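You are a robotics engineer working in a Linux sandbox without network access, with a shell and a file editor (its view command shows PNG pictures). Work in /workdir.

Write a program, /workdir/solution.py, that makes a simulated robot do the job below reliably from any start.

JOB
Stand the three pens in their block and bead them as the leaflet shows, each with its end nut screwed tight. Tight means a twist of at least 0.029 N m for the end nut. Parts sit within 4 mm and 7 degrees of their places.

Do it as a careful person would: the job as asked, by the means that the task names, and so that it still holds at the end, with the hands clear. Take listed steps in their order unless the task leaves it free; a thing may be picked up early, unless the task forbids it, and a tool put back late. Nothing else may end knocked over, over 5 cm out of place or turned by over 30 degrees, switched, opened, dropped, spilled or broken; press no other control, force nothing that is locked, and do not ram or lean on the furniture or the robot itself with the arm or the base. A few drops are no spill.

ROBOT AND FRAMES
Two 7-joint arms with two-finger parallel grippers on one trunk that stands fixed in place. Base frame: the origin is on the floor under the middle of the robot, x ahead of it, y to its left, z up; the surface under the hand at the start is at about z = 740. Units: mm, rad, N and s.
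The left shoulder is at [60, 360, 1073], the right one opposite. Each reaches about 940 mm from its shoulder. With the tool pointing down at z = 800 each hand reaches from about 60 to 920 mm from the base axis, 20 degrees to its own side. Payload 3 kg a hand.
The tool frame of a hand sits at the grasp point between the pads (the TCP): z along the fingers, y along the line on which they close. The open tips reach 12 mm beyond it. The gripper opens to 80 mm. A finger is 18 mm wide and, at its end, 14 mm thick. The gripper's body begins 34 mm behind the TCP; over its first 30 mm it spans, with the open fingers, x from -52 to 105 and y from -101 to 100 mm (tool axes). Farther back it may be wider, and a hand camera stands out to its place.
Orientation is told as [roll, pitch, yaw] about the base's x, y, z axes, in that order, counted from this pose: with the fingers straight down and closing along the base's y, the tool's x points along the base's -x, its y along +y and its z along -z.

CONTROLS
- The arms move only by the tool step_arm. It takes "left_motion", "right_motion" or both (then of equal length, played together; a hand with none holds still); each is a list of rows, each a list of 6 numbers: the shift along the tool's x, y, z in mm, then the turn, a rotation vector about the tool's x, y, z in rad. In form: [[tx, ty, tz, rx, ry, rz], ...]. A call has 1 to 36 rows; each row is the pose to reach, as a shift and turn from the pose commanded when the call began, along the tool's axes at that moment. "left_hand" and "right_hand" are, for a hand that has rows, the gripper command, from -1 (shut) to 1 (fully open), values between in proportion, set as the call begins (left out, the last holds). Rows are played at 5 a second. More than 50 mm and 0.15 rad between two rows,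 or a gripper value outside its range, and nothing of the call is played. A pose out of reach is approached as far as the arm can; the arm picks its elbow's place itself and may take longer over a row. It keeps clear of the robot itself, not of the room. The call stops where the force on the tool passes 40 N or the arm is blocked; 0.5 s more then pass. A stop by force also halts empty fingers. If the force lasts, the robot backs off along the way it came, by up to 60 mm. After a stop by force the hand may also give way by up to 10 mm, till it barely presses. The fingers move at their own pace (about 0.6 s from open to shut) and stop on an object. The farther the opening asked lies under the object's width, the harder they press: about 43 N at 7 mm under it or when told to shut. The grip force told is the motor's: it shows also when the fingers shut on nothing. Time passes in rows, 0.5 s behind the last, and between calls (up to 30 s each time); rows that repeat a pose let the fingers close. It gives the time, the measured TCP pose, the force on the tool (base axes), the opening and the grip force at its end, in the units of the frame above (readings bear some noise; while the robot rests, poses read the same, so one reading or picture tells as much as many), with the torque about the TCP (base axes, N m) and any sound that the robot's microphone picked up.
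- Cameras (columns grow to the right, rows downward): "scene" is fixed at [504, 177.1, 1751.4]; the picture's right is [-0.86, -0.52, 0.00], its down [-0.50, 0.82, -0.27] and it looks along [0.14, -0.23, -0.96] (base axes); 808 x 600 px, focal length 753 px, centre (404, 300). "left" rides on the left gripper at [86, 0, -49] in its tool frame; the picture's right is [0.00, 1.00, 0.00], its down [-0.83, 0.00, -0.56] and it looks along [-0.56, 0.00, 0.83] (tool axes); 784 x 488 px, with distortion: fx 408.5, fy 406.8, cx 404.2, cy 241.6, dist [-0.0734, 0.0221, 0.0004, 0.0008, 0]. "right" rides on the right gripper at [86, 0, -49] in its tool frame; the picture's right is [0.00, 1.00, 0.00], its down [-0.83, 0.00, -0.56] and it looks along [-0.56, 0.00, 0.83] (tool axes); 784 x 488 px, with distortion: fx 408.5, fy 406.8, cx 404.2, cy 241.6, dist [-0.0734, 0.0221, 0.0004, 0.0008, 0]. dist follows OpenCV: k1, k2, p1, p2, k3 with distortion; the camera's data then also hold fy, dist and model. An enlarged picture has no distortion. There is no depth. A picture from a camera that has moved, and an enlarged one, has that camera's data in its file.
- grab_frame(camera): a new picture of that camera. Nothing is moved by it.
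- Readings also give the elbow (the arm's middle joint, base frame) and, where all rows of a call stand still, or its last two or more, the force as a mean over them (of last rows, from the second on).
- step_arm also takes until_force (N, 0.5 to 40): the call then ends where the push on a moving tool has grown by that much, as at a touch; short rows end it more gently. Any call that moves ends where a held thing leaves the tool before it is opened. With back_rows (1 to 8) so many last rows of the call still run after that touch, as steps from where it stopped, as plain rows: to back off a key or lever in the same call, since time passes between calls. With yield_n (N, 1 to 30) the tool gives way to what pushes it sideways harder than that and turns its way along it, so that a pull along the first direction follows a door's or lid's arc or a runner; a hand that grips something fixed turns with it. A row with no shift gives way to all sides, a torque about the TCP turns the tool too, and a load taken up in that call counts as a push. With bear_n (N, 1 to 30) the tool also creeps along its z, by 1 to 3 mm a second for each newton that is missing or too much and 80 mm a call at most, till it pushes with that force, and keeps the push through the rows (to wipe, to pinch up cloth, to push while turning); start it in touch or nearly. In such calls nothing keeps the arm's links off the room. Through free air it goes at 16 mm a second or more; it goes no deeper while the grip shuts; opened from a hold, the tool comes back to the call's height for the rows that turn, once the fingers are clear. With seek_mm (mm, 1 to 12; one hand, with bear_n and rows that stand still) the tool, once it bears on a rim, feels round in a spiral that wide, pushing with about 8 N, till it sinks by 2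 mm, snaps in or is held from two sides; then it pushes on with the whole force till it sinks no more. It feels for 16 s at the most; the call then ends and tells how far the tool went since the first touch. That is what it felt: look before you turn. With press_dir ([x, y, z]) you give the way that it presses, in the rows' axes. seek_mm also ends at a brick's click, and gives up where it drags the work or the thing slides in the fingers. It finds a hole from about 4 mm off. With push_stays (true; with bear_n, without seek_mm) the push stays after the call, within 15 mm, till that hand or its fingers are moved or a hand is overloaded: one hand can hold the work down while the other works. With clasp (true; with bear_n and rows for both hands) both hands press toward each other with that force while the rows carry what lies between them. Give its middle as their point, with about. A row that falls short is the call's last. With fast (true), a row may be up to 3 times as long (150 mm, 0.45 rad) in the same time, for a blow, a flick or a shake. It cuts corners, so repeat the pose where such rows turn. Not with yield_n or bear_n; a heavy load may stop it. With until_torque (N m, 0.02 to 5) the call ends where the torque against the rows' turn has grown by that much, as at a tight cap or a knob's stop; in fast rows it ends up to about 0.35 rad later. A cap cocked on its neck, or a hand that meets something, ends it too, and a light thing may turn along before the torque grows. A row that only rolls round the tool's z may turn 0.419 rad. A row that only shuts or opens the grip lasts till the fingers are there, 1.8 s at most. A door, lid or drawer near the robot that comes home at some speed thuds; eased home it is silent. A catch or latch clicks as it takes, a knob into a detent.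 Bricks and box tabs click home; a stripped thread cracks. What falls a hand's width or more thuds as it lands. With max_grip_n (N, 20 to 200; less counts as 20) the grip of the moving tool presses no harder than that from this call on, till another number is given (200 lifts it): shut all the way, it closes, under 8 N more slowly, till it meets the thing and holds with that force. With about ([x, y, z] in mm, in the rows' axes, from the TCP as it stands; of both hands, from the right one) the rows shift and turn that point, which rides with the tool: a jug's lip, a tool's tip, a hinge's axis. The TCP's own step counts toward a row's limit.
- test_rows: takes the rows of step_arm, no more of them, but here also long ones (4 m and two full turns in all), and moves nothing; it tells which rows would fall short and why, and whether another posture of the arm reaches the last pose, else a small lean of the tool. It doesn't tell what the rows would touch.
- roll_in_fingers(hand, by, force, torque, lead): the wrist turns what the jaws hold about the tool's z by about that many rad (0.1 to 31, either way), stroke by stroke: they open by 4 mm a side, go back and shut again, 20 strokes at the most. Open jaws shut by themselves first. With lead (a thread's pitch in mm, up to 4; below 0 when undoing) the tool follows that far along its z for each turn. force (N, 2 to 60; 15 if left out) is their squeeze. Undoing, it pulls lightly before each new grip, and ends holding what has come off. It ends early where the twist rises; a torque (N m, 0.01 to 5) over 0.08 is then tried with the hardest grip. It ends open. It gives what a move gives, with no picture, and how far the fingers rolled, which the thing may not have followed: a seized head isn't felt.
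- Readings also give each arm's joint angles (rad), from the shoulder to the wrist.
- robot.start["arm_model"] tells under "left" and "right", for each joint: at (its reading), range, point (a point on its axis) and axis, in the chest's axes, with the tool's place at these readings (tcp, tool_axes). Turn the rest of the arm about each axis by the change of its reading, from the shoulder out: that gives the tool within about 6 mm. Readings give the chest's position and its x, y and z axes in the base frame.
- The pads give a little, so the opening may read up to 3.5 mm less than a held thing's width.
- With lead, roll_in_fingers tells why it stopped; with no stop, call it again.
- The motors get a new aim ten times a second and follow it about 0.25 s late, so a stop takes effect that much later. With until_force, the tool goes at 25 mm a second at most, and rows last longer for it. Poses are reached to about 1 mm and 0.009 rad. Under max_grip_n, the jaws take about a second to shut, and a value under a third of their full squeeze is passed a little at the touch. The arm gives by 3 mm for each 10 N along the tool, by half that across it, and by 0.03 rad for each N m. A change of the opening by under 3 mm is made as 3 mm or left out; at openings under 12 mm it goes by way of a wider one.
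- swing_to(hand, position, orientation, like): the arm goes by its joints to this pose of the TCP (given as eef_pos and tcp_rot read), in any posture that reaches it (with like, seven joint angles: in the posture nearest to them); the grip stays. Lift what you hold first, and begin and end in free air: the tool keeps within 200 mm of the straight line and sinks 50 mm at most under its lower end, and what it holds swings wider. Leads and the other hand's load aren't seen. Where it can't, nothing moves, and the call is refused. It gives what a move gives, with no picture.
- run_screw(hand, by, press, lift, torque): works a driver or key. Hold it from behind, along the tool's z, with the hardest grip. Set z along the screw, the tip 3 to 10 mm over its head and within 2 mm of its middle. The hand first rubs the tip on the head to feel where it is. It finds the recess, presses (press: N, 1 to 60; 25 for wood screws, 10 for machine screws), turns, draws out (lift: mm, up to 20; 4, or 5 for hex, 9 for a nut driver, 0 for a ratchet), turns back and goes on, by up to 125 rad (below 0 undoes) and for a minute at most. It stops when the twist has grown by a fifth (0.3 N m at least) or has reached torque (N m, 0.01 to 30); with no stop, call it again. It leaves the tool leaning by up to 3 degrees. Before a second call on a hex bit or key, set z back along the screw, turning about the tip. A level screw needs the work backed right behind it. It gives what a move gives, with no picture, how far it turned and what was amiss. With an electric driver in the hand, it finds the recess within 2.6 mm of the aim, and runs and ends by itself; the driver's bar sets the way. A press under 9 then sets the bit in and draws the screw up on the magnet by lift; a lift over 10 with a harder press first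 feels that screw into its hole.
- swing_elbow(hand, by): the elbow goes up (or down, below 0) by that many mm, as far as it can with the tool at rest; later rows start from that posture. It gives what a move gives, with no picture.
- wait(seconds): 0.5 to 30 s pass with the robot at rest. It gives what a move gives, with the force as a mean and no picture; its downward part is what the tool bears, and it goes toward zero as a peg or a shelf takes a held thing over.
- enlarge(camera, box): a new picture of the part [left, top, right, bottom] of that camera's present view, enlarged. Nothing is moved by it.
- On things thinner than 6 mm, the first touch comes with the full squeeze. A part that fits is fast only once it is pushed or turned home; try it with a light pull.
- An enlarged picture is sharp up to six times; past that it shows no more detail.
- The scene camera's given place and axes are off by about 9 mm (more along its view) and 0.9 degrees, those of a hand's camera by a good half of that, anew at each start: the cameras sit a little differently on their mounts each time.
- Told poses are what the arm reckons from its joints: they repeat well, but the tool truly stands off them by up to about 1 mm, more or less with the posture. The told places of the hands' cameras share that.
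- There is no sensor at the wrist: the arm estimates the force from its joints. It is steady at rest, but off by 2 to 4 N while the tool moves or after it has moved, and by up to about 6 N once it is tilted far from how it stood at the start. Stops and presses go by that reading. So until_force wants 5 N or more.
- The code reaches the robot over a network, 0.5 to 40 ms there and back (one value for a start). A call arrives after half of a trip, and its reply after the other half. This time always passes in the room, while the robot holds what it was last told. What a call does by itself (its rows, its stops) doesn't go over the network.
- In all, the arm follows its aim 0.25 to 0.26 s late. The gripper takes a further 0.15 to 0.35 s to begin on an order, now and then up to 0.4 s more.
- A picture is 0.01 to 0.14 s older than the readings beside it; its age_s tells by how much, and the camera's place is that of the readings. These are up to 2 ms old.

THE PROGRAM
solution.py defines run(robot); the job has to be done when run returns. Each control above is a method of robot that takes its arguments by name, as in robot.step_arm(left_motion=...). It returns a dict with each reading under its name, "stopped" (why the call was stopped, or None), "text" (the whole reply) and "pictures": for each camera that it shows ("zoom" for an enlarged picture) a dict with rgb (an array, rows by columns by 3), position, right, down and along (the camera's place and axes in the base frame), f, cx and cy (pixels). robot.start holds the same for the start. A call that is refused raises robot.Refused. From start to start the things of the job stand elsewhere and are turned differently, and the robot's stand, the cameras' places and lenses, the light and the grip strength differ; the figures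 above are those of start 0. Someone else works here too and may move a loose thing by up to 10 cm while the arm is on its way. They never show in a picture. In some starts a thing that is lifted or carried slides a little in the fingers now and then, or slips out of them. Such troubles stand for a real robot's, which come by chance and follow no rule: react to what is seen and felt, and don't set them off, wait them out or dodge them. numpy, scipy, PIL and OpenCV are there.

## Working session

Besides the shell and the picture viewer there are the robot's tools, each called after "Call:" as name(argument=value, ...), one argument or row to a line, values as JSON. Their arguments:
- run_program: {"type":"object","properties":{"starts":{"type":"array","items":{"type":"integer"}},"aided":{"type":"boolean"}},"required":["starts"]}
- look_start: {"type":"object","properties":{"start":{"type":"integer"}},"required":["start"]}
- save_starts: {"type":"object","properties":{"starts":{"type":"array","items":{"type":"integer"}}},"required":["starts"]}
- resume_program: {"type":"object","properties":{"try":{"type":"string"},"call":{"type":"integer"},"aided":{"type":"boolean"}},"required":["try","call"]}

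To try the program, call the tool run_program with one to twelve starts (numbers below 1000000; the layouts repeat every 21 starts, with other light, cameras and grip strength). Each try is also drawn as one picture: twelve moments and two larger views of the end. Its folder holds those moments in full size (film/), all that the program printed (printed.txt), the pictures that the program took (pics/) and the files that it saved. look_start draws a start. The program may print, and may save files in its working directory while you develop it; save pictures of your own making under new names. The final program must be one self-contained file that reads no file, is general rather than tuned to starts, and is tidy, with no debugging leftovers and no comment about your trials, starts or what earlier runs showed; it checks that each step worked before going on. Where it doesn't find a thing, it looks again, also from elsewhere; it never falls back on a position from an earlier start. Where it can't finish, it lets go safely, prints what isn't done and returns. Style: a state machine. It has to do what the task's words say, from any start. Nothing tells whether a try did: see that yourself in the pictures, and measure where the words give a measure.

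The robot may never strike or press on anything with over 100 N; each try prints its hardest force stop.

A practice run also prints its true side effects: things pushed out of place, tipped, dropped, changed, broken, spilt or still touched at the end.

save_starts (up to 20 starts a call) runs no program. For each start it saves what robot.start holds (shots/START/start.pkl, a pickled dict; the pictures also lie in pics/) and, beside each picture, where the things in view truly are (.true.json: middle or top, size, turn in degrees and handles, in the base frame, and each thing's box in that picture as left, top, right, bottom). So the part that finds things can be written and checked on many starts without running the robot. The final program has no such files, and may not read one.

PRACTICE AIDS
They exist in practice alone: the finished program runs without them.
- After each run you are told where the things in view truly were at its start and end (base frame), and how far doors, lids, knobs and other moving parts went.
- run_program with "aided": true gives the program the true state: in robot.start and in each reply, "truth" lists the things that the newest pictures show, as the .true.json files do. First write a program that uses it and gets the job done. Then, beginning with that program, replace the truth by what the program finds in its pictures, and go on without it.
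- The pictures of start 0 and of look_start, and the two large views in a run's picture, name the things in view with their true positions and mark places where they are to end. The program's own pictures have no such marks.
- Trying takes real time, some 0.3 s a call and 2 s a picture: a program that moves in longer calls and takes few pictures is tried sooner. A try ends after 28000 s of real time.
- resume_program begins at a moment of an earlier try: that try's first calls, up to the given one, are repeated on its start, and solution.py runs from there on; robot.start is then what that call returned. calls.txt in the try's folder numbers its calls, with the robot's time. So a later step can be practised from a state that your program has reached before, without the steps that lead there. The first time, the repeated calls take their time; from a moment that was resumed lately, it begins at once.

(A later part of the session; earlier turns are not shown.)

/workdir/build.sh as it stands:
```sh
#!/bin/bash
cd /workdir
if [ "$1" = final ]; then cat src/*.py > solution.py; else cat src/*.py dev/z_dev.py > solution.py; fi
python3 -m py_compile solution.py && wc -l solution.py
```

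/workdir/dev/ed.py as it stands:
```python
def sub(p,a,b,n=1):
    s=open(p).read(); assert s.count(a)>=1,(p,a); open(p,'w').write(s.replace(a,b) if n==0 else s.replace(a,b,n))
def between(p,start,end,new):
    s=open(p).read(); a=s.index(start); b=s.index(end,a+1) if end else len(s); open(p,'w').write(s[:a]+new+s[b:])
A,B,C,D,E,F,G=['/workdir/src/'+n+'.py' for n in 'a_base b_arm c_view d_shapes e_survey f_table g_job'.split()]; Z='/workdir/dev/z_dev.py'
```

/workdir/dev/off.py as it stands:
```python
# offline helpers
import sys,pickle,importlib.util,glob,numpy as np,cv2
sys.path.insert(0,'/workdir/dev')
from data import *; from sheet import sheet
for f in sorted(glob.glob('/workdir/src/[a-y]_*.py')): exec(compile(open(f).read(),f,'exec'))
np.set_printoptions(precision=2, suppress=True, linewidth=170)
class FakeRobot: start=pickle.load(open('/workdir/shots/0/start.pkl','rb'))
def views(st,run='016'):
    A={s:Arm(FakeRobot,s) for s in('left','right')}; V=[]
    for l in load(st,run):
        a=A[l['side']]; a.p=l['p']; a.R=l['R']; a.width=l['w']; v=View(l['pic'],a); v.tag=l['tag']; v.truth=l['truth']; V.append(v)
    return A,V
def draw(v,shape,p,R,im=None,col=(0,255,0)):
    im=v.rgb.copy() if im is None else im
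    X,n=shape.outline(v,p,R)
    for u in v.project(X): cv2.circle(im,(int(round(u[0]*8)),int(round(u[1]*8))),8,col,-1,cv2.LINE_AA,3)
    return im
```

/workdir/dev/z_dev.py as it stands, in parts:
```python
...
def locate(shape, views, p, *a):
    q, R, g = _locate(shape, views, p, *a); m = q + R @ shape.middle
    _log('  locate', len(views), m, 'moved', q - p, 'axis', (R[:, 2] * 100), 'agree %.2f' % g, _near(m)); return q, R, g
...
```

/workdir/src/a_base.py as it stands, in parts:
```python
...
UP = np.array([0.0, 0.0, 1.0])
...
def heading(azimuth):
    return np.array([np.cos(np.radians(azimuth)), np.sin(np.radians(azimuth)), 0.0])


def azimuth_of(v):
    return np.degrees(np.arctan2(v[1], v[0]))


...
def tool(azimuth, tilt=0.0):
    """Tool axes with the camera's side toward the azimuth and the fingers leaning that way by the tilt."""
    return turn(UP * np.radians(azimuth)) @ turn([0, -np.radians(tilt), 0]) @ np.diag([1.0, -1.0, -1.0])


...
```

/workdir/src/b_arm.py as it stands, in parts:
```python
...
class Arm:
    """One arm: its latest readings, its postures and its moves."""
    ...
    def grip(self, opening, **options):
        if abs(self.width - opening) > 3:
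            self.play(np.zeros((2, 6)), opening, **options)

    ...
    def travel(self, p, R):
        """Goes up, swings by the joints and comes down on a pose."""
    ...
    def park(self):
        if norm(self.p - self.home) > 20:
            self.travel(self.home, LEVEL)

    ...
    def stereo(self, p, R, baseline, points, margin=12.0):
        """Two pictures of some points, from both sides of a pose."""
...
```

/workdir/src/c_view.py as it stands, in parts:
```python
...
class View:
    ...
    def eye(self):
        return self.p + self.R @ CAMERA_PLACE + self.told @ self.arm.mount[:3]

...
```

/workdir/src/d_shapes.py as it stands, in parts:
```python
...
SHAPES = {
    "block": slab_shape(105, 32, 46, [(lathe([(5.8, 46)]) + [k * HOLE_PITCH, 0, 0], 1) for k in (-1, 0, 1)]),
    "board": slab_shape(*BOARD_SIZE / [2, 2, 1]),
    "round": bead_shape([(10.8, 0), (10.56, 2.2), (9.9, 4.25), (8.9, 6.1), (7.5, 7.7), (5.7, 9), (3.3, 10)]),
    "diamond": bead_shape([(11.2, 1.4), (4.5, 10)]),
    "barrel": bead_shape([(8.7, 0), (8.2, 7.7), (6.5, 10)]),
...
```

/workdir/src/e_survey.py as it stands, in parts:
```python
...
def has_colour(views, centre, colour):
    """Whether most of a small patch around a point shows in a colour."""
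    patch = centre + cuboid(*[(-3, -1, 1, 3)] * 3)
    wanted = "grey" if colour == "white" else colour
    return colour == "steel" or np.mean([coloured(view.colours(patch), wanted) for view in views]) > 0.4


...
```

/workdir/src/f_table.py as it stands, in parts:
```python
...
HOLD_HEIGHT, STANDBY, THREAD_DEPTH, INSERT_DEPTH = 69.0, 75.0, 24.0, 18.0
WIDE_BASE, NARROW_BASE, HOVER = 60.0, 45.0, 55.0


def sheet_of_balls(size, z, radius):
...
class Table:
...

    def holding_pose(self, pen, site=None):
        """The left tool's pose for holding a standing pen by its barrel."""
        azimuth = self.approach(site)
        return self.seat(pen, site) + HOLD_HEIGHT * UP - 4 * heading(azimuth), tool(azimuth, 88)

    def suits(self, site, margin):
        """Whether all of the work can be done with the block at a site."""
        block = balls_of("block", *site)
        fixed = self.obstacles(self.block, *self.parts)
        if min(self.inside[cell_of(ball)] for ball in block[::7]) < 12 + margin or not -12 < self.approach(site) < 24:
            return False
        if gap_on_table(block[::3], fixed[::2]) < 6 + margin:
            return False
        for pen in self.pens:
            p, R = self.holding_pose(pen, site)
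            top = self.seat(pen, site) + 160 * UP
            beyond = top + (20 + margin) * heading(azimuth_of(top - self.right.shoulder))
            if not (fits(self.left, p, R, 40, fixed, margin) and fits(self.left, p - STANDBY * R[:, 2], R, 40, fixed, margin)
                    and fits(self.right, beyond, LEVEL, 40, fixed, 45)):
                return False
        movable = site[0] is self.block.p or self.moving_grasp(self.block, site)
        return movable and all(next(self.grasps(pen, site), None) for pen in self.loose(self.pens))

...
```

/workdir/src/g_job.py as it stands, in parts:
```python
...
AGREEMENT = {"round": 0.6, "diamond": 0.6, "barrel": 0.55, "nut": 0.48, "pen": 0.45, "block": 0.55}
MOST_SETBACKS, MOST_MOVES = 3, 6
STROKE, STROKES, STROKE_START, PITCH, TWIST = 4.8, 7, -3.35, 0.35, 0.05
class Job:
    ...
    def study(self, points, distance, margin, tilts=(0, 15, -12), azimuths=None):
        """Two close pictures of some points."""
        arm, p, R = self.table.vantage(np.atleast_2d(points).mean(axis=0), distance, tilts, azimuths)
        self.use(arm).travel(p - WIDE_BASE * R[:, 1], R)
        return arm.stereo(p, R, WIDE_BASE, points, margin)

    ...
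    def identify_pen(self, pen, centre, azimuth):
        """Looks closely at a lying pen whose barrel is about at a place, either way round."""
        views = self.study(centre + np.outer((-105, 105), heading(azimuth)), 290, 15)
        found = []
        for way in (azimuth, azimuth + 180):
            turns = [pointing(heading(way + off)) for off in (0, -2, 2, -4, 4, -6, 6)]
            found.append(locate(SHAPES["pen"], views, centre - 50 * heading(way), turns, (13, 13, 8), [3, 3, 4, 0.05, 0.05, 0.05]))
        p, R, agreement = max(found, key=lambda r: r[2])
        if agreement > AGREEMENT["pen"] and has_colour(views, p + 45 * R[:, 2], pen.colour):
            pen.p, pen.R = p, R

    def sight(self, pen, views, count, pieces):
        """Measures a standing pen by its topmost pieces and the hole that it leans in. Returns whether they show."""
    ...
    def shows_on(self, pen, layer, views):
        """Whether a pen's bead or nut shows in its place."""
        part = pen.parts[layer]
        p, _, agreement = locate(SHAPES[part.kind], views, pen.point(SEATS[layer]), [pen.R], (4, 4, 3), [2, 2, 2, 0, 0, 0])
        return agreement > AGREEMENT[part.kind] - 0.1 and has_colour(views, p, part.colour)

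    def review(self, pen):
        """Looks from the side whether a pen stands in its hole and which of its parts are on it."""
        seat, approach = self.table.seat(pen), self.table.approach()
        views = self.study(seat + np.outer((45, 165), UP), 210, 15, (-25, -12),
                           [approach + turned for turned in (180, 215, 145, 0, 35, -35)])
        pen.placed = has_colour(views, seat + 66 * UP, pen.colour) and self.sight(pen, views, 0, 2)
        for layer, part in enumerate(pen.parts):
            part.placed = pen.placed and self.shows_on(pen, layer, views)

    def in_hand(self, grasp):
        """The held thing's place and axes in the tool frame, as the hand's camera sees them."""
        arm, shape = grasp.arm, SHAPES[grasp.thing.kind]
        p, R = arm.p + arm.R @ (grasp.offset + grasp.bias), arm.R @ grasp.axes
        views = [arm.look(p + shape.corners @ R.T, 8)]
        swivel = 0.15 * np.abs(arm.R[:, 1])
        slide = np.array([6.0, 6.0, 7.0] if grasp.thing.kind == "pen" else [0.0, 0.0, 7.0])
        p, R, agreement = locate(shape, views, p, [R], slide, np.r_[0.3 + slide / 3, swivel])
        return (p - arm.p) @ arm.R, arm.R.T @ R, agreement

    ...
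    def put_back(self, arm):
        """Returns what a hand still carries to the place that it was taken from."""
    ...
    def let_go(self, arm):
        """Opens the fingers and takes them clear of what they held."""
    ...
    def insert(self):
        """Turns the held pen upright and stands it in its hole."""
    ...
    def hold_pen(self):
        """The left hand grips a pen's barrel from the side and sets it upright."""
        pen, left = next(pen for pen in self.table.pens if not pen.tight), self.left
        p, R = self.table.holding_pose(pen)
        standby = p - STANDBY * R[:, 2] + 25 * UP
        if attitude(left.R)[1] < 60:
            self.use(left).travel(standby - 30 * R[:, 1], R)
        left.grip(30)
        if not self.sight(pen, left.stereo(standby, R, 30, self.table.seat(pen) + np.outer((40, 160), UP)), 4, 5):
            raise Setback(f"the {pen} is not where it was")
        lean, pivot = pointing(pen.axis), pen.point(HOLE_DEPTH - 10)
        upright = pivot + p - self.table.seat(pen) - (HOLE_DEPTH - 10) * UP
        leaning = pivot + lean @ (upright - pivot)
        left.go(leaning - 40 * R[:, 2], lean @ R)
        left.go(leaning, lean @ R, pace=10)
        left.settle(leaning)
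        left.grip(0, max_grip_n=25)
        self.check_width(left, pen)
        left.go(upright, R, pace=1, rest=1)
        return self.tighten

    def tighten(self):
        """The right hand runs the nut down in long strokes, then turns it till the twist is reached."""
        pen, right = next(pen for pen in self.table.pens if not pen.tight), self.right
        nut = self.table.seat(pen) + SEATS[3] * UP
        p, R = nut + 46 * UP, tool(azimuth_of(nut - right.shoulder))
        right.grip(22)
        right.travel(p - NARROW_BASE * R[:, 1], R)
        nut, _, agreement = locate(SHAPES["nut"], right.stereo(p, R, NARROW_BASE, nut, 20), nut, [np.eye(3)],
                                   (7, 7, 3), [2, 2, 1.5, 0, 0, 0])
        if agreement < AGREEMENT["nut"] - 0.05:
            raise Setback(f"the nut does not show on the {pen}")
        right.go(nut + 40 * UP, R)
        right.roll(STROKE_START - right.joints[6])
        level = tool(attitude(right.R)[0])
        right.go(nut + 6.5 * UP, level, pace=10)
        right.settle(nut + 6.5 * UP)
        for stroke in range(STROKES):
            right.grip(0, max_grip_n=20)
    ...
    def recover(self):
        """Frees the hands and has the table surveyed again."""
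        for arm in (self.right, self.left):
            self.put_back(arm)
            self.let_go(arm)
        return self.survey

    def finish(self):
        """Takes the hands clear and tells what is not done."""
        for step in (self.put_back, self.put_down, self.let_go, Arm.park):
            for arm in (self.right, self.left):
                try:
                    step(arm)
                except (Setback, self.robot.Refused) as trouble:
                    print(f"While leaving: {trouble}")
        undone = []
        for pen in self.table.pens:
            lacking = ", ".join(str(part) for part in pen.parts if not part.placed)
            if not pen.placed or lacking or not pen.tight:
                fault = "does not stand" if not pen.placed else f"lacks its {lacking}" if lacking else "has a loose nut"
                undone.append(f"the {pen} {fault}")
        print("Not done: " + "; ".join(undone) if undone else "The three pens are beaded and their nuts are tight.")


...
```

```bash
cd /workdir && cat src/c_view.py src/d_shapes.py src/e_survey.py
```

```text
# ---------------------------------------------------------------------------------------------- pictures

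class View:
    """A picture together with the pose of the hand that took it."""

    def __init__(self, picture, arm):
        self.arm, self.rgb, self.told_f = arm, picture["rgb"], picture["f"]
        self.centre = np.array([picture["cx"], picture["cy"]]) - 0.5
        self.size = np.array(self.rgb.shape[1::-1])
        self.told = Rotation.from_matrix(np.c_[picture["right"], picture["down"], picture["along"]]).as_matrix()
        self.p, self.R, self.opening = arm.p, self.told @ CAMERA_AXES.T, arm.width
        self.images, self.fields = {}, {}

    @property
    def f(self):
        return self.told_f * (1 + self.arm.mount[6])

    @property
    def axes(self):
        return self.told @ turn(self.arm.mount[3:6])

    @property
    def eye(self):
        return self.p + self.R @ CAMERA_PLACE + self.told @ self.arm.mount[:3]

    def project(self, points):
        seen = (points - self.eye) @ self.axes
        return seen[..., :2] / np.maximum(seen[..., 2:], 5) * self.f + self.centre

    def onto(self, pixels, z):
        """Where the rays of pixels meet the height z."""
        rays = np.insert((pixels - self.centre) / self.f, 2, 1, axis=-1) @ self.axes.T
        return self.eye + rays * ((z - self.eye[2]) / rays[..., 2:])

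    def scale(self, point):
        """Pixels per mm at a point."""
        return self.f / np.maximum((point - self.eye) @ self.axes[:, 2], 5)

    def shows(self, points):
        """Which points lie inside the picture and not behind the hand's own fingers."""
        pixels = self.project(points)
        free = ((pixels > 4) & (pixels < self.size - 4)).all(axis=-1)
        eye, local = (self.eye - self.p) @ self.R, (points - self.p) @ self.R
        for x in (11.0, 0.0, -11.0):
            share = (x - eye[0]) / np.minimum(local[..., :1] - eye[0], -1e-6)
            cross = eye + share * (local - eye)
            beside = np.abs(cross[..., 1]) - self.opening / 2
            free &= ~((share[..., 0] < 1) & (cross[..., 2] < 15) & (beside > -3) & (beside < 23 - 0.5 * cross[..., 2]))
        return free

    def colours(self, points):
        """The balanced colours in which points show."""
        return sample(self.rgb, self.project(points)) * np.float32(self.arm.gains)

    def image(self, blur):
        """The picture on a scale of even noise, blurred by about so many pixels."""
        blur = 2 ** (round(2 * np.log2(max(blur, 0.7))) / 2)
        if blur not in self.images:
            self.images[blur] = cv2.GaussianBlur(np.sqrt(self.rgb + np.float32(4)), (0, 0), blur)
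        return self.images[blur]

    def edge_field(self, blur):
        """Per pixel, the doubled angle of the edge there as a vector of length 0 (no edge) to 1."""
        blur = 2 ** (round(2 * np.log2(max(blur, 0.7))) / 2)
        if blur not in self.fields:
            dx, dy = (cv2.Sobel(self.image(blur), cv2.CV_32F, k, 1 - k) for k in (1, 0))
            xx, yy, xy = (cv2.transform(a * b, np.ones((1, 3))) for a, b in ((dx, dx), (dy, dy), (dx, dy)))
            floor = 6 * np.median((xx + yy)[::4, ::4]) + 0.5 / blur ** 2
            self.fields[blur] = np.float32(np.dstack([xx - yy, 2 * xy]) / (xx + yy + floor)[..., None])
        return self.fields[blur]


def sample(image, pixels):
    """Values of an image at an array of pixel positions."""
    count = pixels.size // 2
    flat = np.zeros((count // 1024 + 1, 1024, 2), np.float32)
    flat.reshape(-1, 2)[:count] = pixels.reshape(-1, 2)
    values = cv2.remap(image, flat, None, cv2.INTER_LINEAR, borderMode=cv2.BORDER_REPLICATE)
    return values.reshape((-1,) + image.shape[2:])[:count].reshape(pixels.shape[:-1] + image.shape[2:])


# ------------------------------------------------------------------------------------------------ shapes

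def lathe(profile, count=24):
    """Points of a solid of revolution about z, from (radius, height) pairs."""
    angles = np.arange(count) * 2 * np.pi / count
    return np.vstack([np.c_[r * np.cos(angles), r * np.sin(angles), np.full(count, z)] for r, z in profile])


def cuboid(x, y, z):
    return np.array(list(itertools.product(x, y, z)), float)


class Shape:
    """Convex solids, whose outlines show, and rims: circles that show from the side (+z or -z) they face."""

    def __init__(self, solids, rims=(), step=1.0):
        self.solids, self.rims, self.step = solids, rims, step
        self.corners = cuboid(*zip(np.vstack(solids).min(axis=0), np.vstack(solids).max(axis=0)))
        self.middle = self.corners.mean(axis=0)

    def outline(self, view, p, R):
        """Points on the edges that the view should show, and their outward normals in the picture."""
        facing = unit(view.eye - p) @ R[:, 2]
        points, normals = [], []
        for piece in self.solids + [rim for rim, side in self.rims if side * facing > 0.3]:
            placed = piece @ R.T + p
            pixels = view.project(placed)
            start = cv2.convexHull(pixels.astype(np.float32), returnPoints=False).ravel()
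            end = np.roll(start, -1)
            edge = pixels[end] - pixels[start]
            length = norm(edge) / view.scale((placed[start] + placed[end]) / 2) + 1e-6
            total = np.cumsum(length)
            along = np.arange(self.step / 2, total[-1], self.step)
            i = np.searchsorted(total, along)
            share = ((total[i] - along) / length[i])[:, None]
            points.append(placed[start[i]] * share + placed[end[i]] * (1 - share))
            normals.append(unit(np.c_[edge[i, 1], -edge[i, 0]]))
        points, normals = np.vstack(points), np.vstack(normals)
        shown = view.shows(points)
        return points[shown], normals[shown]


def find_edges(view, points, normals, reach, tint=None):
    """Offsets (mm) along the normals to the strongest edges; with a tint, to where that tint ends."""
    scale = view.scale(points)
    offsets = np.linspace(-reach, reach, 21)
    image = view.image(np.median(scale) * reach / 8)
    line = sample(image, view.project(points)[:, None] + offsets[:, None] * (normals * scale[:, None])[:, None])
    change = line[:, 2:] - line[:, :-2]
    strength = norm(change) if tint is None else np.maximum(-change @ tint, 1e-6)
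    best = np.clip((strength * (1 - 0.4 * (offsets[1:-1] / reach) ** 2)).argmax(axis=1), 1, 17)
    before, peak, after = (strength[np.arange(len(best)), best + k] for k in (-1, 0, 1))
    fine = np.clip((before - after) / (2 * np.minimum(before - 2 * peak + after, -1e-6)), -1, 1)
    return (best + fine - 9) * reach / 10


def fit(shape, views, p, R, spread, reaches, tint=None, calibrate=False):
    """Moves a shape till its outline lies on the pictures' edges.

    The spread tells how far the pose may be off: three shifts and three turns, in base axes. With calibrate, the
    camera's mount is fitted too. Returns the pose and the share of the outline that found an edge.
    """
    arm = views[0].arm
    spread = np.r_[spread, MOUNT_SPREAD * calibrate] + 1e-6
    moved = np.r_[np.zeros(6), arm.mount * calibrate]
    for reach in reaches:
        middle, slopes, offsets = p + R @ shape.middle, [np.zeros((0, 13))], [np.zeros(0)]
        for view in views:
            points, normals = shape.outline(view, p, R)
            if len(points):
                rays = (points - view.eye) @ view.axes
                radial = (normals * rays[:, :2]).sum(axis=1)
                across = np.c_[normals, -radial / rays[:, 2]]
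                outward = across @ view.axes.T
                slopes.append(np.c_[outward, np.cross(points - middle, outward), -across, -np.cross(rays, across),
                                    radial])
                offsets.append(find_edges(view, points, normals, reach, tint if reach > 1.5 else None))
        slopes, offsets = np.vstack(slopes), np.concatenate(offsets)
        step = np.zeros(13)
        for width in (reach, reach / 2, reach / 4, reach / 6):
            weight = 1 / (1 + ((offsets - slopes @ step) / width) ** 2) ** 2 / (0.1 + reach ** 2 / 4)
            step = np.linalg.solve(slopes.T @ (slopes * weight[:, None]) + np.diag(spread ** -2),
                                   slopes.T @ (weight * offsets) - moved / spread ** 2)
        moved += step
        R = turn(step[3:6]) @ R
        p = middle + step[:3] - R @ shape.middle
        if calibrate:
            arm.mount = moved[6:].copy()
    return p, R, (np.abs(offsets - slopes @ step) < reach / 3).sum() / max(len(offsets), 20)


def match(shape, views, p, turns, span, step):
    """Tries each orientation at all shifts within a span along x, y and z; each view may be off by a step.

    Returns the best place and orientation, and how well the outline agrees with the edges there (0 to 1).
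    """
    counts = np.ceil(np.divide(span, step)).astype(int)
    shifts = (np.indices(2 * counts + 1).reshape(3, -1).T - counts) * np.divide(span, np.maximum(counts, 1))
    middle, layers = p + turns[0] @ shape.middle, []
    for view in views:
        pitch = view.scale(middle) * step
        cells = (view.project(middle + shifts) - view.project(middle)) / pitch
        low = np.floor(cells.min(axis=0)) - 1
        lattice = np.indices(np.int32(np.ceil(cells.max(axis=0)) - low + 2)).T + low
        layers.append((view, view.edge_field(pitch / 2), lattice * pitch, cells - low))
    best = (-np.inf, p, turns[0], 0.0)
    for R in turns:
        totals, count = np.zeros(len(shifts)), 0
        for view, field, moves, cells in layers:
            points, normals = shape.outline(view, middle - R @ shape.middle, R)
            if len(points):
                doubled = np.float32(np.c_[normals[:, 0] ** 2 - normals[:, 1] ** 2, 2 * normals.prod(axis=1)])
                edges = sample(field, np.float32(view.project(points)) + np.float32(moves[:, :, None]))
                scores = edges.reshape(*moves.shape[:2], -1) @ doubled.ravel()
                totals += sample(0.1 * scores + 0.9 * cv2.dilate(scores, np.ones((3, 3))), cells)
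                count += len(points)
        if totals.max() - 0.3 * count > best[0]:
            place = middle + shifts[totals.argmax()] - R @ shape.middle
            best = (totals.max() - 0.3 * count, place, R, totals.max() / max(count, 20))
    return best[1:]


def locate(shape, views, p, turns, span, spread):
    """The pose of a shape that lies within a span of p in one of some orientations, and its agreement."""
    p, R, _ = match(shape, views, p, turns, span, shape.step)
    p, R, _ = fit(shape, views, p, R, spread, np.geomspace(1.5 * shape.step, 0.3 * shape.step + 0.2, 5))
    return p, R, match(shape, views, p, [R], (0, 0, 0), max(0.4, 0.4 * shape.step))[2]


def pointing(axis):
    """An orientation whose z is the given axis."""
    pivot = np.cross(UP, axis)
    return turn(unit(pivot + [1e-9, 0, 0]) * np.arctan2(norm(pivot), axis[2]))


def bead_shape(half_profile):
    rims = [(lathe([(r, side * z)]), side) for r, z in ((2.8, 10), (1.7, 8.9)) for side in (1, -1)]
    return Shape([lathe([(r, side * z) for r, z in half_profile for side in (1, -1)])], rims, 0.8)


def slab_shape(x, y, z, rims=()):
    """A wooden slab with eased edges, standing on its origin."""
    return Shape([np.vstack([cuboid((-x, x), (-y, y), (0.9, z - 0.5)),
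                             cuboid((-x, x), (0.6 - y, y - 0.6), (0.4, z))])], rims, 3.0)


def rod(start):
    return lathe([(1.0, start), (1.0, PEN_LENGTH - 0.6), (0.5, PEN_LENGTH)], 12)


HOLE_PITCH, BLOCK_SIZE, BOARD_SIZE = 70.0, np.array([210.0, 64.0, 46.0]), np.array([195.6, 151.6, 8.0])
PEGS, PEG_TOP = cuboid((-72, -24, 24, 72), (-50, 0, 50), (0,)), 17.5
CRADLE_SIZE = np.array([156.0, 96.0, 8.0])
PEN_LENGTH, BARREL_END, PEN_SEAT, PEN_GRIP, HOLE_DEPTH = 148.0, 82.0, 8.0, 58.0, 38.0
SEATS = (92.0, 112.0, 132.0, 151.0)                 # from the pen's tip to the middles of its beads and its nut
SHAPES = {
    "block": slab_shape(105, 32, 46, [(lathe([(5.8, 46)]) + [k * HOLE_PITCH, 0, 0], 1) for k in (-1, 0, 1)]),
    "board": slab_shape(*BOARD_SIZE / [2, 2, 1]),
    "round": bead_shape([(10.8, 0), (10.56, 2.2), (9.9, 4.25), (8.9, 6.1), (7.5, 7.7), (5.7, 9), (3.3, 10)]),
    "diamond": bead_shape([(11.2, 1.4), (4.5, 10)]),
    "barrel": bead_shape([(8.7, 0), (8.2, 7.7), (6.5, 10)]),
    "nut": Shape([lathe([(5.8, -8), (6.5, -7.3), (6.5, 1.4), (5.3, 5.5), (2.8, 7.4), (0.3, 8)])],
                 [(lathe([(2.8, -8)]), -1)], 0.5),
    "pen": Shape([lathe([(0.6, -1), (4.6, 11), (5.5, 18), (5.5, BARREL_END)]), rod(BARREL_END)],
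                 [(lathe([(5.5, BARREL_END)]), 1)], 1.5),
}


LEANS = [turn(lean) for lean in sorted(cuboid(range(-4, 5), range(-4, 5), (0,)) * 0.015, key=norm)[:57]]


def resting_turns(kind):
    """The orientations other than upright in which a bead or nut can lie."""
    if kind == "nut":
        return [pointing(heading(a)) for a in range(0, 360, 10)]
    index = np.arange(8, 330)
    heights = 1 - index / 330
    return [pointing(heading(137.508 * i) * np.sqrt(1 - z * z) + z * UP) for i, z in zip(index, heights)]


def recognise(kind, views, p):
    """The pose of a bead or nut near a place, however it lies, and its agreement."""
    shape, turns = SHAPES[kind], resting_turns(kind)
    p, R, _ = match(shape, views, p, [np.eye(3)] + turns[::1 if kind == "nut" else 9], (11, 11, 8), shape.step)
    p, R, _ = match(shape, views, p, [np.eye(3)] + turns, (1.2, 1.2, 1.6), 0.45)
    swivel = [0, 0, 0] if R[2, 2] > 0.99 else [0, 0, 0.2] if kind == "nut" else [0.1, 0.1, 0.1]
    return locate(shape, views, p, [R], (0, 0, 0), [1, 1, 2] + swivel)



# ------------------------------------------------------------------------------------- the table from above

CELL = 2.0
GRID = np.stack(np.meshgrid(np.arange(480, 1060, CELL), np.arange(-600, 600, CELL), indexing="ij"), axis=-1)
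TABLE_COLOUR = np.array([126.0, 141.0, 155.0])
COLOURS = {                                         # ranges of hue, saturation and value under even light
    "red": (345, 12, 0.5, 1, 40, 999), "orange": (13, 36, 0.62, 1, 105, 999), "yellow": (42, 70, 0.55, 1, 60, 999),
    "green": (90, 160, 0.3, 1, 30, 999), "teal": (165, 198, 0.45, 1, 40, 999), "blue": (205, 238, 0.48, 1, 50, 999),
    "purple": (242, 295, 0.3, 1, 35, 999), "pink": (305, 352, 0.22, 0.62, 70, 999), "black": (0, 360, 0, 0.5, 0, 55),
    "white": (0, 360, 0, 0.16, 135, 999), "grey": (0, 360, 0, 0.16, 85, 999), "wood": (5, 48, 0.25, 1, 0, 999),
    "paper": (0, 360, 0, 0.22, 55, 999),
    "dark wood": (0, 45, 0.2, 0.62, 30, 112), "light wood": (22, 48, 0.25, 0.62, 95, 999),
    "table": (185, 225, 0.08, 0.35, 50, 215),
}


def balance(views):
    """Gains for red, green and blue that give the table its usual colour."""
    points = np.insert(GRID[60:200:6, 120:480:6], 2, TABLE, axis=-1)
    seen = np.vstack([sample(view.rgb, view.project(points))[view.shows(points)] for view in views]).astype(float)
    blueness = (seen[:, 2] - seen[:, 0]) / (seen.sum(axis=1) + 1)
    return TABLE_COLOUR / np.median(seen[np.abs(blueness - np.percentile(blueness, 70)) < 0.03], axis=0)


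def coloured(rgb, colour):
    """Which pixels of a balanced picture have a colour."""
    hsv = cv2.cvtColor(rgb.reshape(-1, 1, 3).astype(np.float32), cv2.COLOR_RGB2HSV).reshape(rgb.shape)
    first, last, dullest, purest, darkest, brightest = COLOURS[colour]
    hue = (hsv[..., 0] - first) % 360 <= (last - first) % 360.001
    return hue & (hsv[..., 1] >= dullest) & (hsv[..., 1] <= purest) & (hsv[..., 2] >= darkest) & (hsv[..., 2] <= brightest)


def has_colour(views, centre, colour):
    """Whether most of a small patch around a point shows in a colour."""
    patch = centre + cuboid(*[(-3, -1, 1, 3)] * 3)
    wanted = "grey" if colour == "white" else colour
    return colour == "steel" or np.mean([coloured(view.colours(patch), wanted) for view in views]) > 0.4


def cell_of(point):
    return tuple(np.clip(np.round((point[:2] - GRID[0, 0]) / CELL).astype(int), 0, np.array(GRID.shape[:2]) - 1))


def depth_in(mask):
    """Per cell, the distance to the nearest one outside a mask."""
    return cv2.distanceTransform(np.pad(np.uint8(mask), 1), cv2.DIST_L2, 5)[1:-1, 1:-1] * CELL


def main_hull(mask, least):
    """The convex hull of the largest patch in a mask, leaving out what is narrower than least."""
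    size = int(least / CELL) | 1
    opened = cv2.morphologyEx(np.uint8(mask), cv2.MORPH_OPEN, np.ones((size, size)))
    count, labels, stats, _ = cv2.connectedComponentsWithStats(opened)
    hull = np.zeros_like(opened)
    if count > 1:
        patch = cv2.findNonZero(np.uint8(labels == 1 + stats[1:, cv2.CC_STAT_AREA].argmax()))
        cv2.fillConvexPoly(hull, cv2.convexHull(patch), 1)
    return hull > 0


class Chart:
    """Several views laid over each other on a level grid at some height; the nearer ones count more."""

    def __init__(self, views, z):
        points = np.insert(GRID, 2, z, axis=-1)
        self.layers = [view.colours(points) for view in views]
        weights = np.float32([view.shows(points) * (300 / norm(points - view.eye)) ** 4 for view in views])
        self.weights = weights / (weights.sum(axis=0) + 1e-6)
        self.seen = self.weights.sum(axis=0)

    def share(self, colour):
        """Per cell, the share of the views that show it in a colour."""
        return sum(weight * coloured(layer, colour) for weight, layer in zip(self.weights, self.layers))


def find_bar(share, length, width, rim, step=5):
    """Centre, azimuth and score of the best rectangle with none of the colour in a rim around it."""
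    reach = int((np.hypot(length, width) / 2 + rim) / CELL) + 1
    offsets = np.stack(np.mgrid[-reach:reach + 1, -reach:reach + 1], axis=-1) * CELL
    best = (None, 0.0, -np.inf)
    for azimuth in range(-90, 90, step):
        outside = (np.abs(offsets @ turn(UP * np.radians(azimuth))[:2, :2]) - [length / 2, width / 2]).max(axis=-1)
        inner, outer = outside < 0, (outside > CELL) & (outside < CELL + rim)
        scores = cv2.filter2D(share, -1, inner / inner.sum() - outer / outer.sum(), borderType=cv2.BORDER_CONSTANT)
        if scores.max() > best[2]:
            best = (GRID.reshape(-1, 2)[scores.argmax()], azimuth, scores.max())
    return best


def find_spots(share, radius, least):
    """Centres of the patches of about a radius, the clearest first."""
    reach = int(2.4 * radius / CELL) + 1
    distance = np.hypot(*np.mgrid[-reach:reach + 1, -reach:reach + 1]) * CELL
    inner, outer = distance < radius, (distance > 1.8 * radius) & (distance < 2.4 * radius)
    scores = cv2.filter2D(share, -1, inner / inner.sum() - 1.5 * outer / outer.sum())
    spots = []
    while scores.max() > least and len(spots) < 9:
        spots.append(GRID.reshape(-1, 2)[scores.argmax()])
        scores[norm(GRID - spots[-1]) < 16] = 0
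    return spots
```

```bash
cd /workdir && grep -n "block" runs/020_start2/dev_log.txt | head -20 | cut -c1-200; tail -5 runs/020_start2/printed.txt | cut -c1-400; ls runs/020_start2 runs/020_start2/states 2>/dev/null | head -30; cat dev/resume.txt; cat dev/plan_test.py | head -60
```

```text
57:[210 302s] fetch pen block left [740.8  59.9 775.1] [90.1  0. ] off [-0.  0. 36.]
59:[215 314s]   locate 1 [739.8  59.6 762.3] moved [-1.1 -0.2  0. ] axis [ -0.  -0. 100.] agree 0.97 | pen block err [-0.2 -0.4 -0.7] tilt 0
60:[222 323s] set_down pen block left [739.9  60.  775.7] [90.2  0.1] off [-0.4  0.  36.6]
Not found: the pink pen
Setback in survey: the right arm can't reach [ 730. -110. 1060.]
Setback in survey: the right arm can't reach [ 730. -110. 1060.]
Setback in survey: the right arm can't reach [ 730. -110. 1060.]
Not done: the pink pen does not stand; the teal pen has a loose nut; the black pen has a loose nut
runs/020_start2:
calls.txt
dev_log.txt
film
film.png
pics
pics.pkl
printed.txt
solution.py
table0.pkl
/workdir/dev/687_tighten.pkl
import sys; sys.path.insert(0,'/workdir/dev')
from off import *
import time
L=pickle.load(open('/workdir/dev/layouts.pkl','rb'))
def build(l,rng):
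    J=Job(FakeRobot); T=J.table; D=L[l]; c=lambda k:np.array(D[k]['centre'],float)
    T.inside=depth_in((GRID[...,0]>560)&(GRID[...,1]>-490)&(GRID[...,1]<560))
    T.block.p=at_height(c('pen block'),740); T.block.R=turn(UP*np.radians(D['pen block']['yaw']))
    N=[k for k in D if k.startswith('nut')]; up=[k for k in N if D[k]['tilt']<3]
    pair=[(a,b) for a in up for b in up if a<b and abs(norm(c(a)-c(b))-48)<3]
    if pair: a,b=pair[0]; T.board.p=at_height((c(a)+c(b))/2,740); T.board.R=turn(UP*np.radians(azimuth_of(c(a)-c(b))))
    else: T.board.p=np.array([786,-144,740.]); T.board.R=turn(UP*np.pi/2)
    tips=[]
    for pen in T.pens:
        a=heading(D[pen.colour+' pen']['yaw']+90); pen.p=c(pen.colour+' pen')-74*a; pen.R=pointing(a); tips.append(pen.p)
    T.cradle.p=at_height(np.mean(tips,0)+50*a,740); T.cradle.R=turn(UP*np.radians(azimuth_of(a)+90))
    for part in T.parts:
        k=N.pop() if part.kind=='nut' else str(part); part.p=c(k); t=min(D[k]['tilt'],180-D[k]['tilt'])
        if t>3: part.R=pointing(heading(rng.uniform(0,360))*np.sin(np.radians(t))+np.cos(np.radians(t))*UP)
        if part.kind=='nut' and t>3: part.p[2]=754.5 if part.p[2]>750 else 746.5
    T.leaflet=np.array([[x,y,740+min(3*(x-970),270),6] for x in range(976,1060,12) for y in range(-200,300,12)],float)
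    return J
for l in (map(int,sys.argv[1:]) if sys.argv[1:] else range(21)):
    rng=np.random.default_rng(l); J=build(l,rng); T=J.table; out=[]; t0=time.time()
    try:
        for n in range(40):
            st=J.choose()
            if st.__name__!='fetch': break
            g=J.grasp; th=g.thing; az,tilt=attitude(g.R); th.moves+=1; pur=J.purpose.__name__
            if pur=='set_down':
                p,R=T.setting_down(g); th.p,th.R=p+R@g.offset,R@g.axes; res=np.degrees(np.arccos(min(abs(th.axis[2]),1)))
                if th.kind=='block': th.p[2]=740; out.append('BLOCK->%s/%.0f'%(th.p[:2].round(),T.approach()))
                else:
                    out.append('mv %s %s t%.0f>%.0f r%.0f'%(str(th)[:8],g.arm.side[0],tilt,attitude(R)[1],res))
                    if res<24: th.R=np.eye(3); th.p[2]=740+HALF_HEIGHT[th.kind]
                    elif th.kind!='nut' and th.axis[2]<0: th.R=pointing(-th.axis)
            else:
                th.placed=True
                if th.kind=='pen': th.p,th.R=T.seat(th),np.eye(3)
                out.append('%s%s'%(g.arm.side[0],'%.0f'%tilt if abs(tilt)>1 else ''))
    except Setback as e: out.append('SETBACK '+str(e))
    print(l,' '.join(out),'%.0fs'%(time.time()-t0))
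```

```bash
cd /workdir && cat > /tmp/e1.py <<'EOF'
import sys; sys.path.insert(0,'dev')
from ed import *
sub(F, "WIDE_BASE, NARROW_BASE, HOVER = 60.0, 45.0, 55.0\n",
       "WIDE_BASE, NARROW_BASE, HOVER = 60.0, 45.0, 55.0\nLEFTMOST = 135.0                                    # for a pen beyond this y the arms get in each other's way\n")
sub(F, """            top = self.seat(pen, site) + 160 * UP
""", """            top = self.seat(pen, site) + 160 * UP
            if top[1] > LEFTMOST - margin:
                return False
""")
between(G, "    def review(self, pen):", "    def in_hand(", '''    def review(self, pen):
        """Looks from the side whether a pen stands in its hole and which of its parts are on it."""
        seat, approach = self.table.seat(pen), self.table.approach()
        views = self.study(seat + np.outer((45, 165), UP), 210, 15, (-25, -12),
                           [approach + turned for turned in (180, 215, 145, 0, 35, -35)])
        believed = sum(part.placed for part in pen.parts)
        counts = sorted(range(5), key=lambda count: abs(count - believed - 0.1))
        pen.placed = has_colour(views, seat + 66 * UP, pen.colour) and any(self.sight(pen, views, n, 5) for n in counts)
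        for layer, part in enumerate(pen.parts):
            part.placed = pen.placed and self.shows_on(pen, layer, views)
        pen.tight &= pen.parts[3].placed

''')
sub(G, """        views = self.study(centre + np.outer((-105, 105), heading(azimuth)), 290, 15)
        found = []
""", """        try:
            views = self.study(centre + np.outer((-105, 105), heading(azimuth)), 290, 15)
        except OutOfSight:
            return
        found = []
""")
sub(G, """        pen, left = next(pen for pen in self.table.pens if not pen.tight), self.left
""", """        pen, left = self.table.next_to_tighten(), self.left
""")
sub(G, """        pen, right = next(pen for pen in self.table.pens if not pen.tight), self.right
""", """        pen, right = self.table.next_to_tighten(), self.right
""")
sub(F, """    def holding_pose(self""", """    def next_to_tighten(self):
        return min((pen for pen in self.pens if not pen.tight), key=lambda pen: self.seat(pen)[1])

    def holding_pose(self""")
between(G, "        p, R = nut + 46 * UP, tool(", "        if agreement < AGREEMENT[\"nut\"] - 0.05", '''        R = tool(azimuth_of(nut - right.shoulder))
        p = nut + 46 * UP + 25 * R[:, 1]
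        right.grip(22)
        right.travel(p + NARROW_BASE * R[:, 1], R)
        nut, _, agreement = locate(SHAPES["nut"], right.stereo(p, R, -NARROW_BASE, nut, 20), nut, [np.eye(3)],
                                   (7, 7, 3), [2, 2, 1.5, 0, 0, 0])
''')
sub(G, """            self.put_back(arm)
            self.let_go(arm)
        return self.survey
""", """            self.put_back(arm)
            self.let_go(arm)
            arm.park()
        return self.survey
""")
sub(G, """        for step in (self.put_back, self.put_down, self.let_go, Arm.park):
            for arm in (self.right, self.left):
                try:
                    step(arm)
                except (Setback, self.robot.Refused) as trouble:
                    print(f"While leaving: {trouble}")
""", """        steps = (self.put_back, self.put_down, self.let_go, Arm.park)
        for arm, step in itertools.product((self.right, self.left), steps):
            try:
                step(arm)
            except (Setback, self.robot.Refused) as trouble:
                print(f"While leaving: {trouble}")
""")
sub(G, "MOST_SETBACKS, MOST_MOVES = 3, 6", "MOST_SETBACKS, MOST_MOVES = 4, 6")
EOF
python3 /tmp/e1.py && ./build.sh && timeout 560 python3 dev/plan_test.py 0 2 3 5 6 8 10 11 12 13 14 16 17 18 19 20 2>&1 | cut -c1-260
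```

```text
1692 solution.py
0 mv green ro r t0>0 r0 mv steel nu r t45>-25 r20 BLOCK->[672.  26.]/8 l-12 l-12 l-12 r r r34 r r r r-12 r-12 r r r r 26s
2 mv green ro r t-12>-12 r0 mv steel nu r t45>-25 r20 BLOCK->[684.  38.]/8 mv yellow r r t24>24 r0 l-12 l-12 l-12 r r r r r12 r-12 r r r r r r 28s
3 mv steel nu r t0>0 r90 mv steel nu r t45>-25 r20 BLOCK->[ 624. -166.]/8 l-6 l-6 l r-12 r r l-12 l l-24 l l r-12 r-12 r r 36s
5 mv steel nu r t0>0 r90 mv steel nu r t-25>45 r20 mv yellow r l t0>0 r0 BLOCK->[636.  50.]/8 l-12 l-12 l-12 r r r l24 l r-12 l-12 l r r r r 39s
6 mv yellow r r t0>0 r0 BLOCK->[612. -34.]/0 l-12 l-12 l-12 r r r24 l l34 r r l r r r r 30s
8 mv steel nu r t0>0 r90 mv steel nu r t-25>45 r20 BLOCK->[612.  26.]/0 l-12 l-12 l-12 r r r l r l l l r12 r r r 31s
10 mv white ro r t20>-20 r0 mv red diam l t0>0 r0 mv steel nu r t-12>-12 r90 mv steel nu r t-25>45 r20 BLOCK->[612.  50.]/0 l-12 l-12 l-12 r r r l r l-12 l-12 l r-12 r r r 38s
11 BLOCK->[648.  26.]/8 l-6 l-12 l r r r r-12 r24 r l r12 r r r r 22s
12 mv steel nu r t0>0 r90 mv steel nu r t-25>45 r20 BLOCK->[684.  26.]/8 l-12 l-12 l-12 r-12 r r l r l-12 r r r r r r 25s
13 mv white di r t0>0 r0 BLOCK->[ 672. -106.]/8 mv green ro r t24>24 r73 mv green ro r t-10>45 r18 l-12 l l-12 r r r l24 l-24 r-12 r-12 r r r r r 29s
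14 mv blue bar r t-25>45 r16 BLOCK->[612.  50.]/0 l-12 l-6 l-12 r r r r-12 r r r-12 l-12 r r-12 r r 19s
16 BLOCK->[612.  50.]/-0 l-6 l-12 l r r r-12 l r-12 l l-12 r-12 r r r r 15s
17 mv red diam l t-12>-12 r0 mv green ro l t0>0 r0 mv steel nu r t0>0 r90 mv steel nu r t-25>45 r20 BLOCK->[672.  50.]/8 l l-6 l r r-12 r r l l l l-12 r r r r 21s
18 mv yellow r l t0>0 r0 mv steel nu r t0>0 r90 mv steel nu r t-25>45 r20 BLOCK->[624.  50.]/-8 l-12 l-12 l-12 r r r-12 r34 l l-12 l-12 l-12 r-12 r r r 24s
19 mv white ro r t-25>45 r3 mv white di l t0>0 r0 BLOCK->[624.  26.]/8 l-12 l-12 l-12 r r r24 l l r r r-12 r r r r 17s
20 mv red diam r t0>0 r0 mv pink dia r t24>24 r52 mv pink dia r t-10>42 r0 BLOCK->[636.  38.]/8 l-6 l-6 l-6 r r-12 r r-12 r l-12 r r-12 r r r r 21s
```

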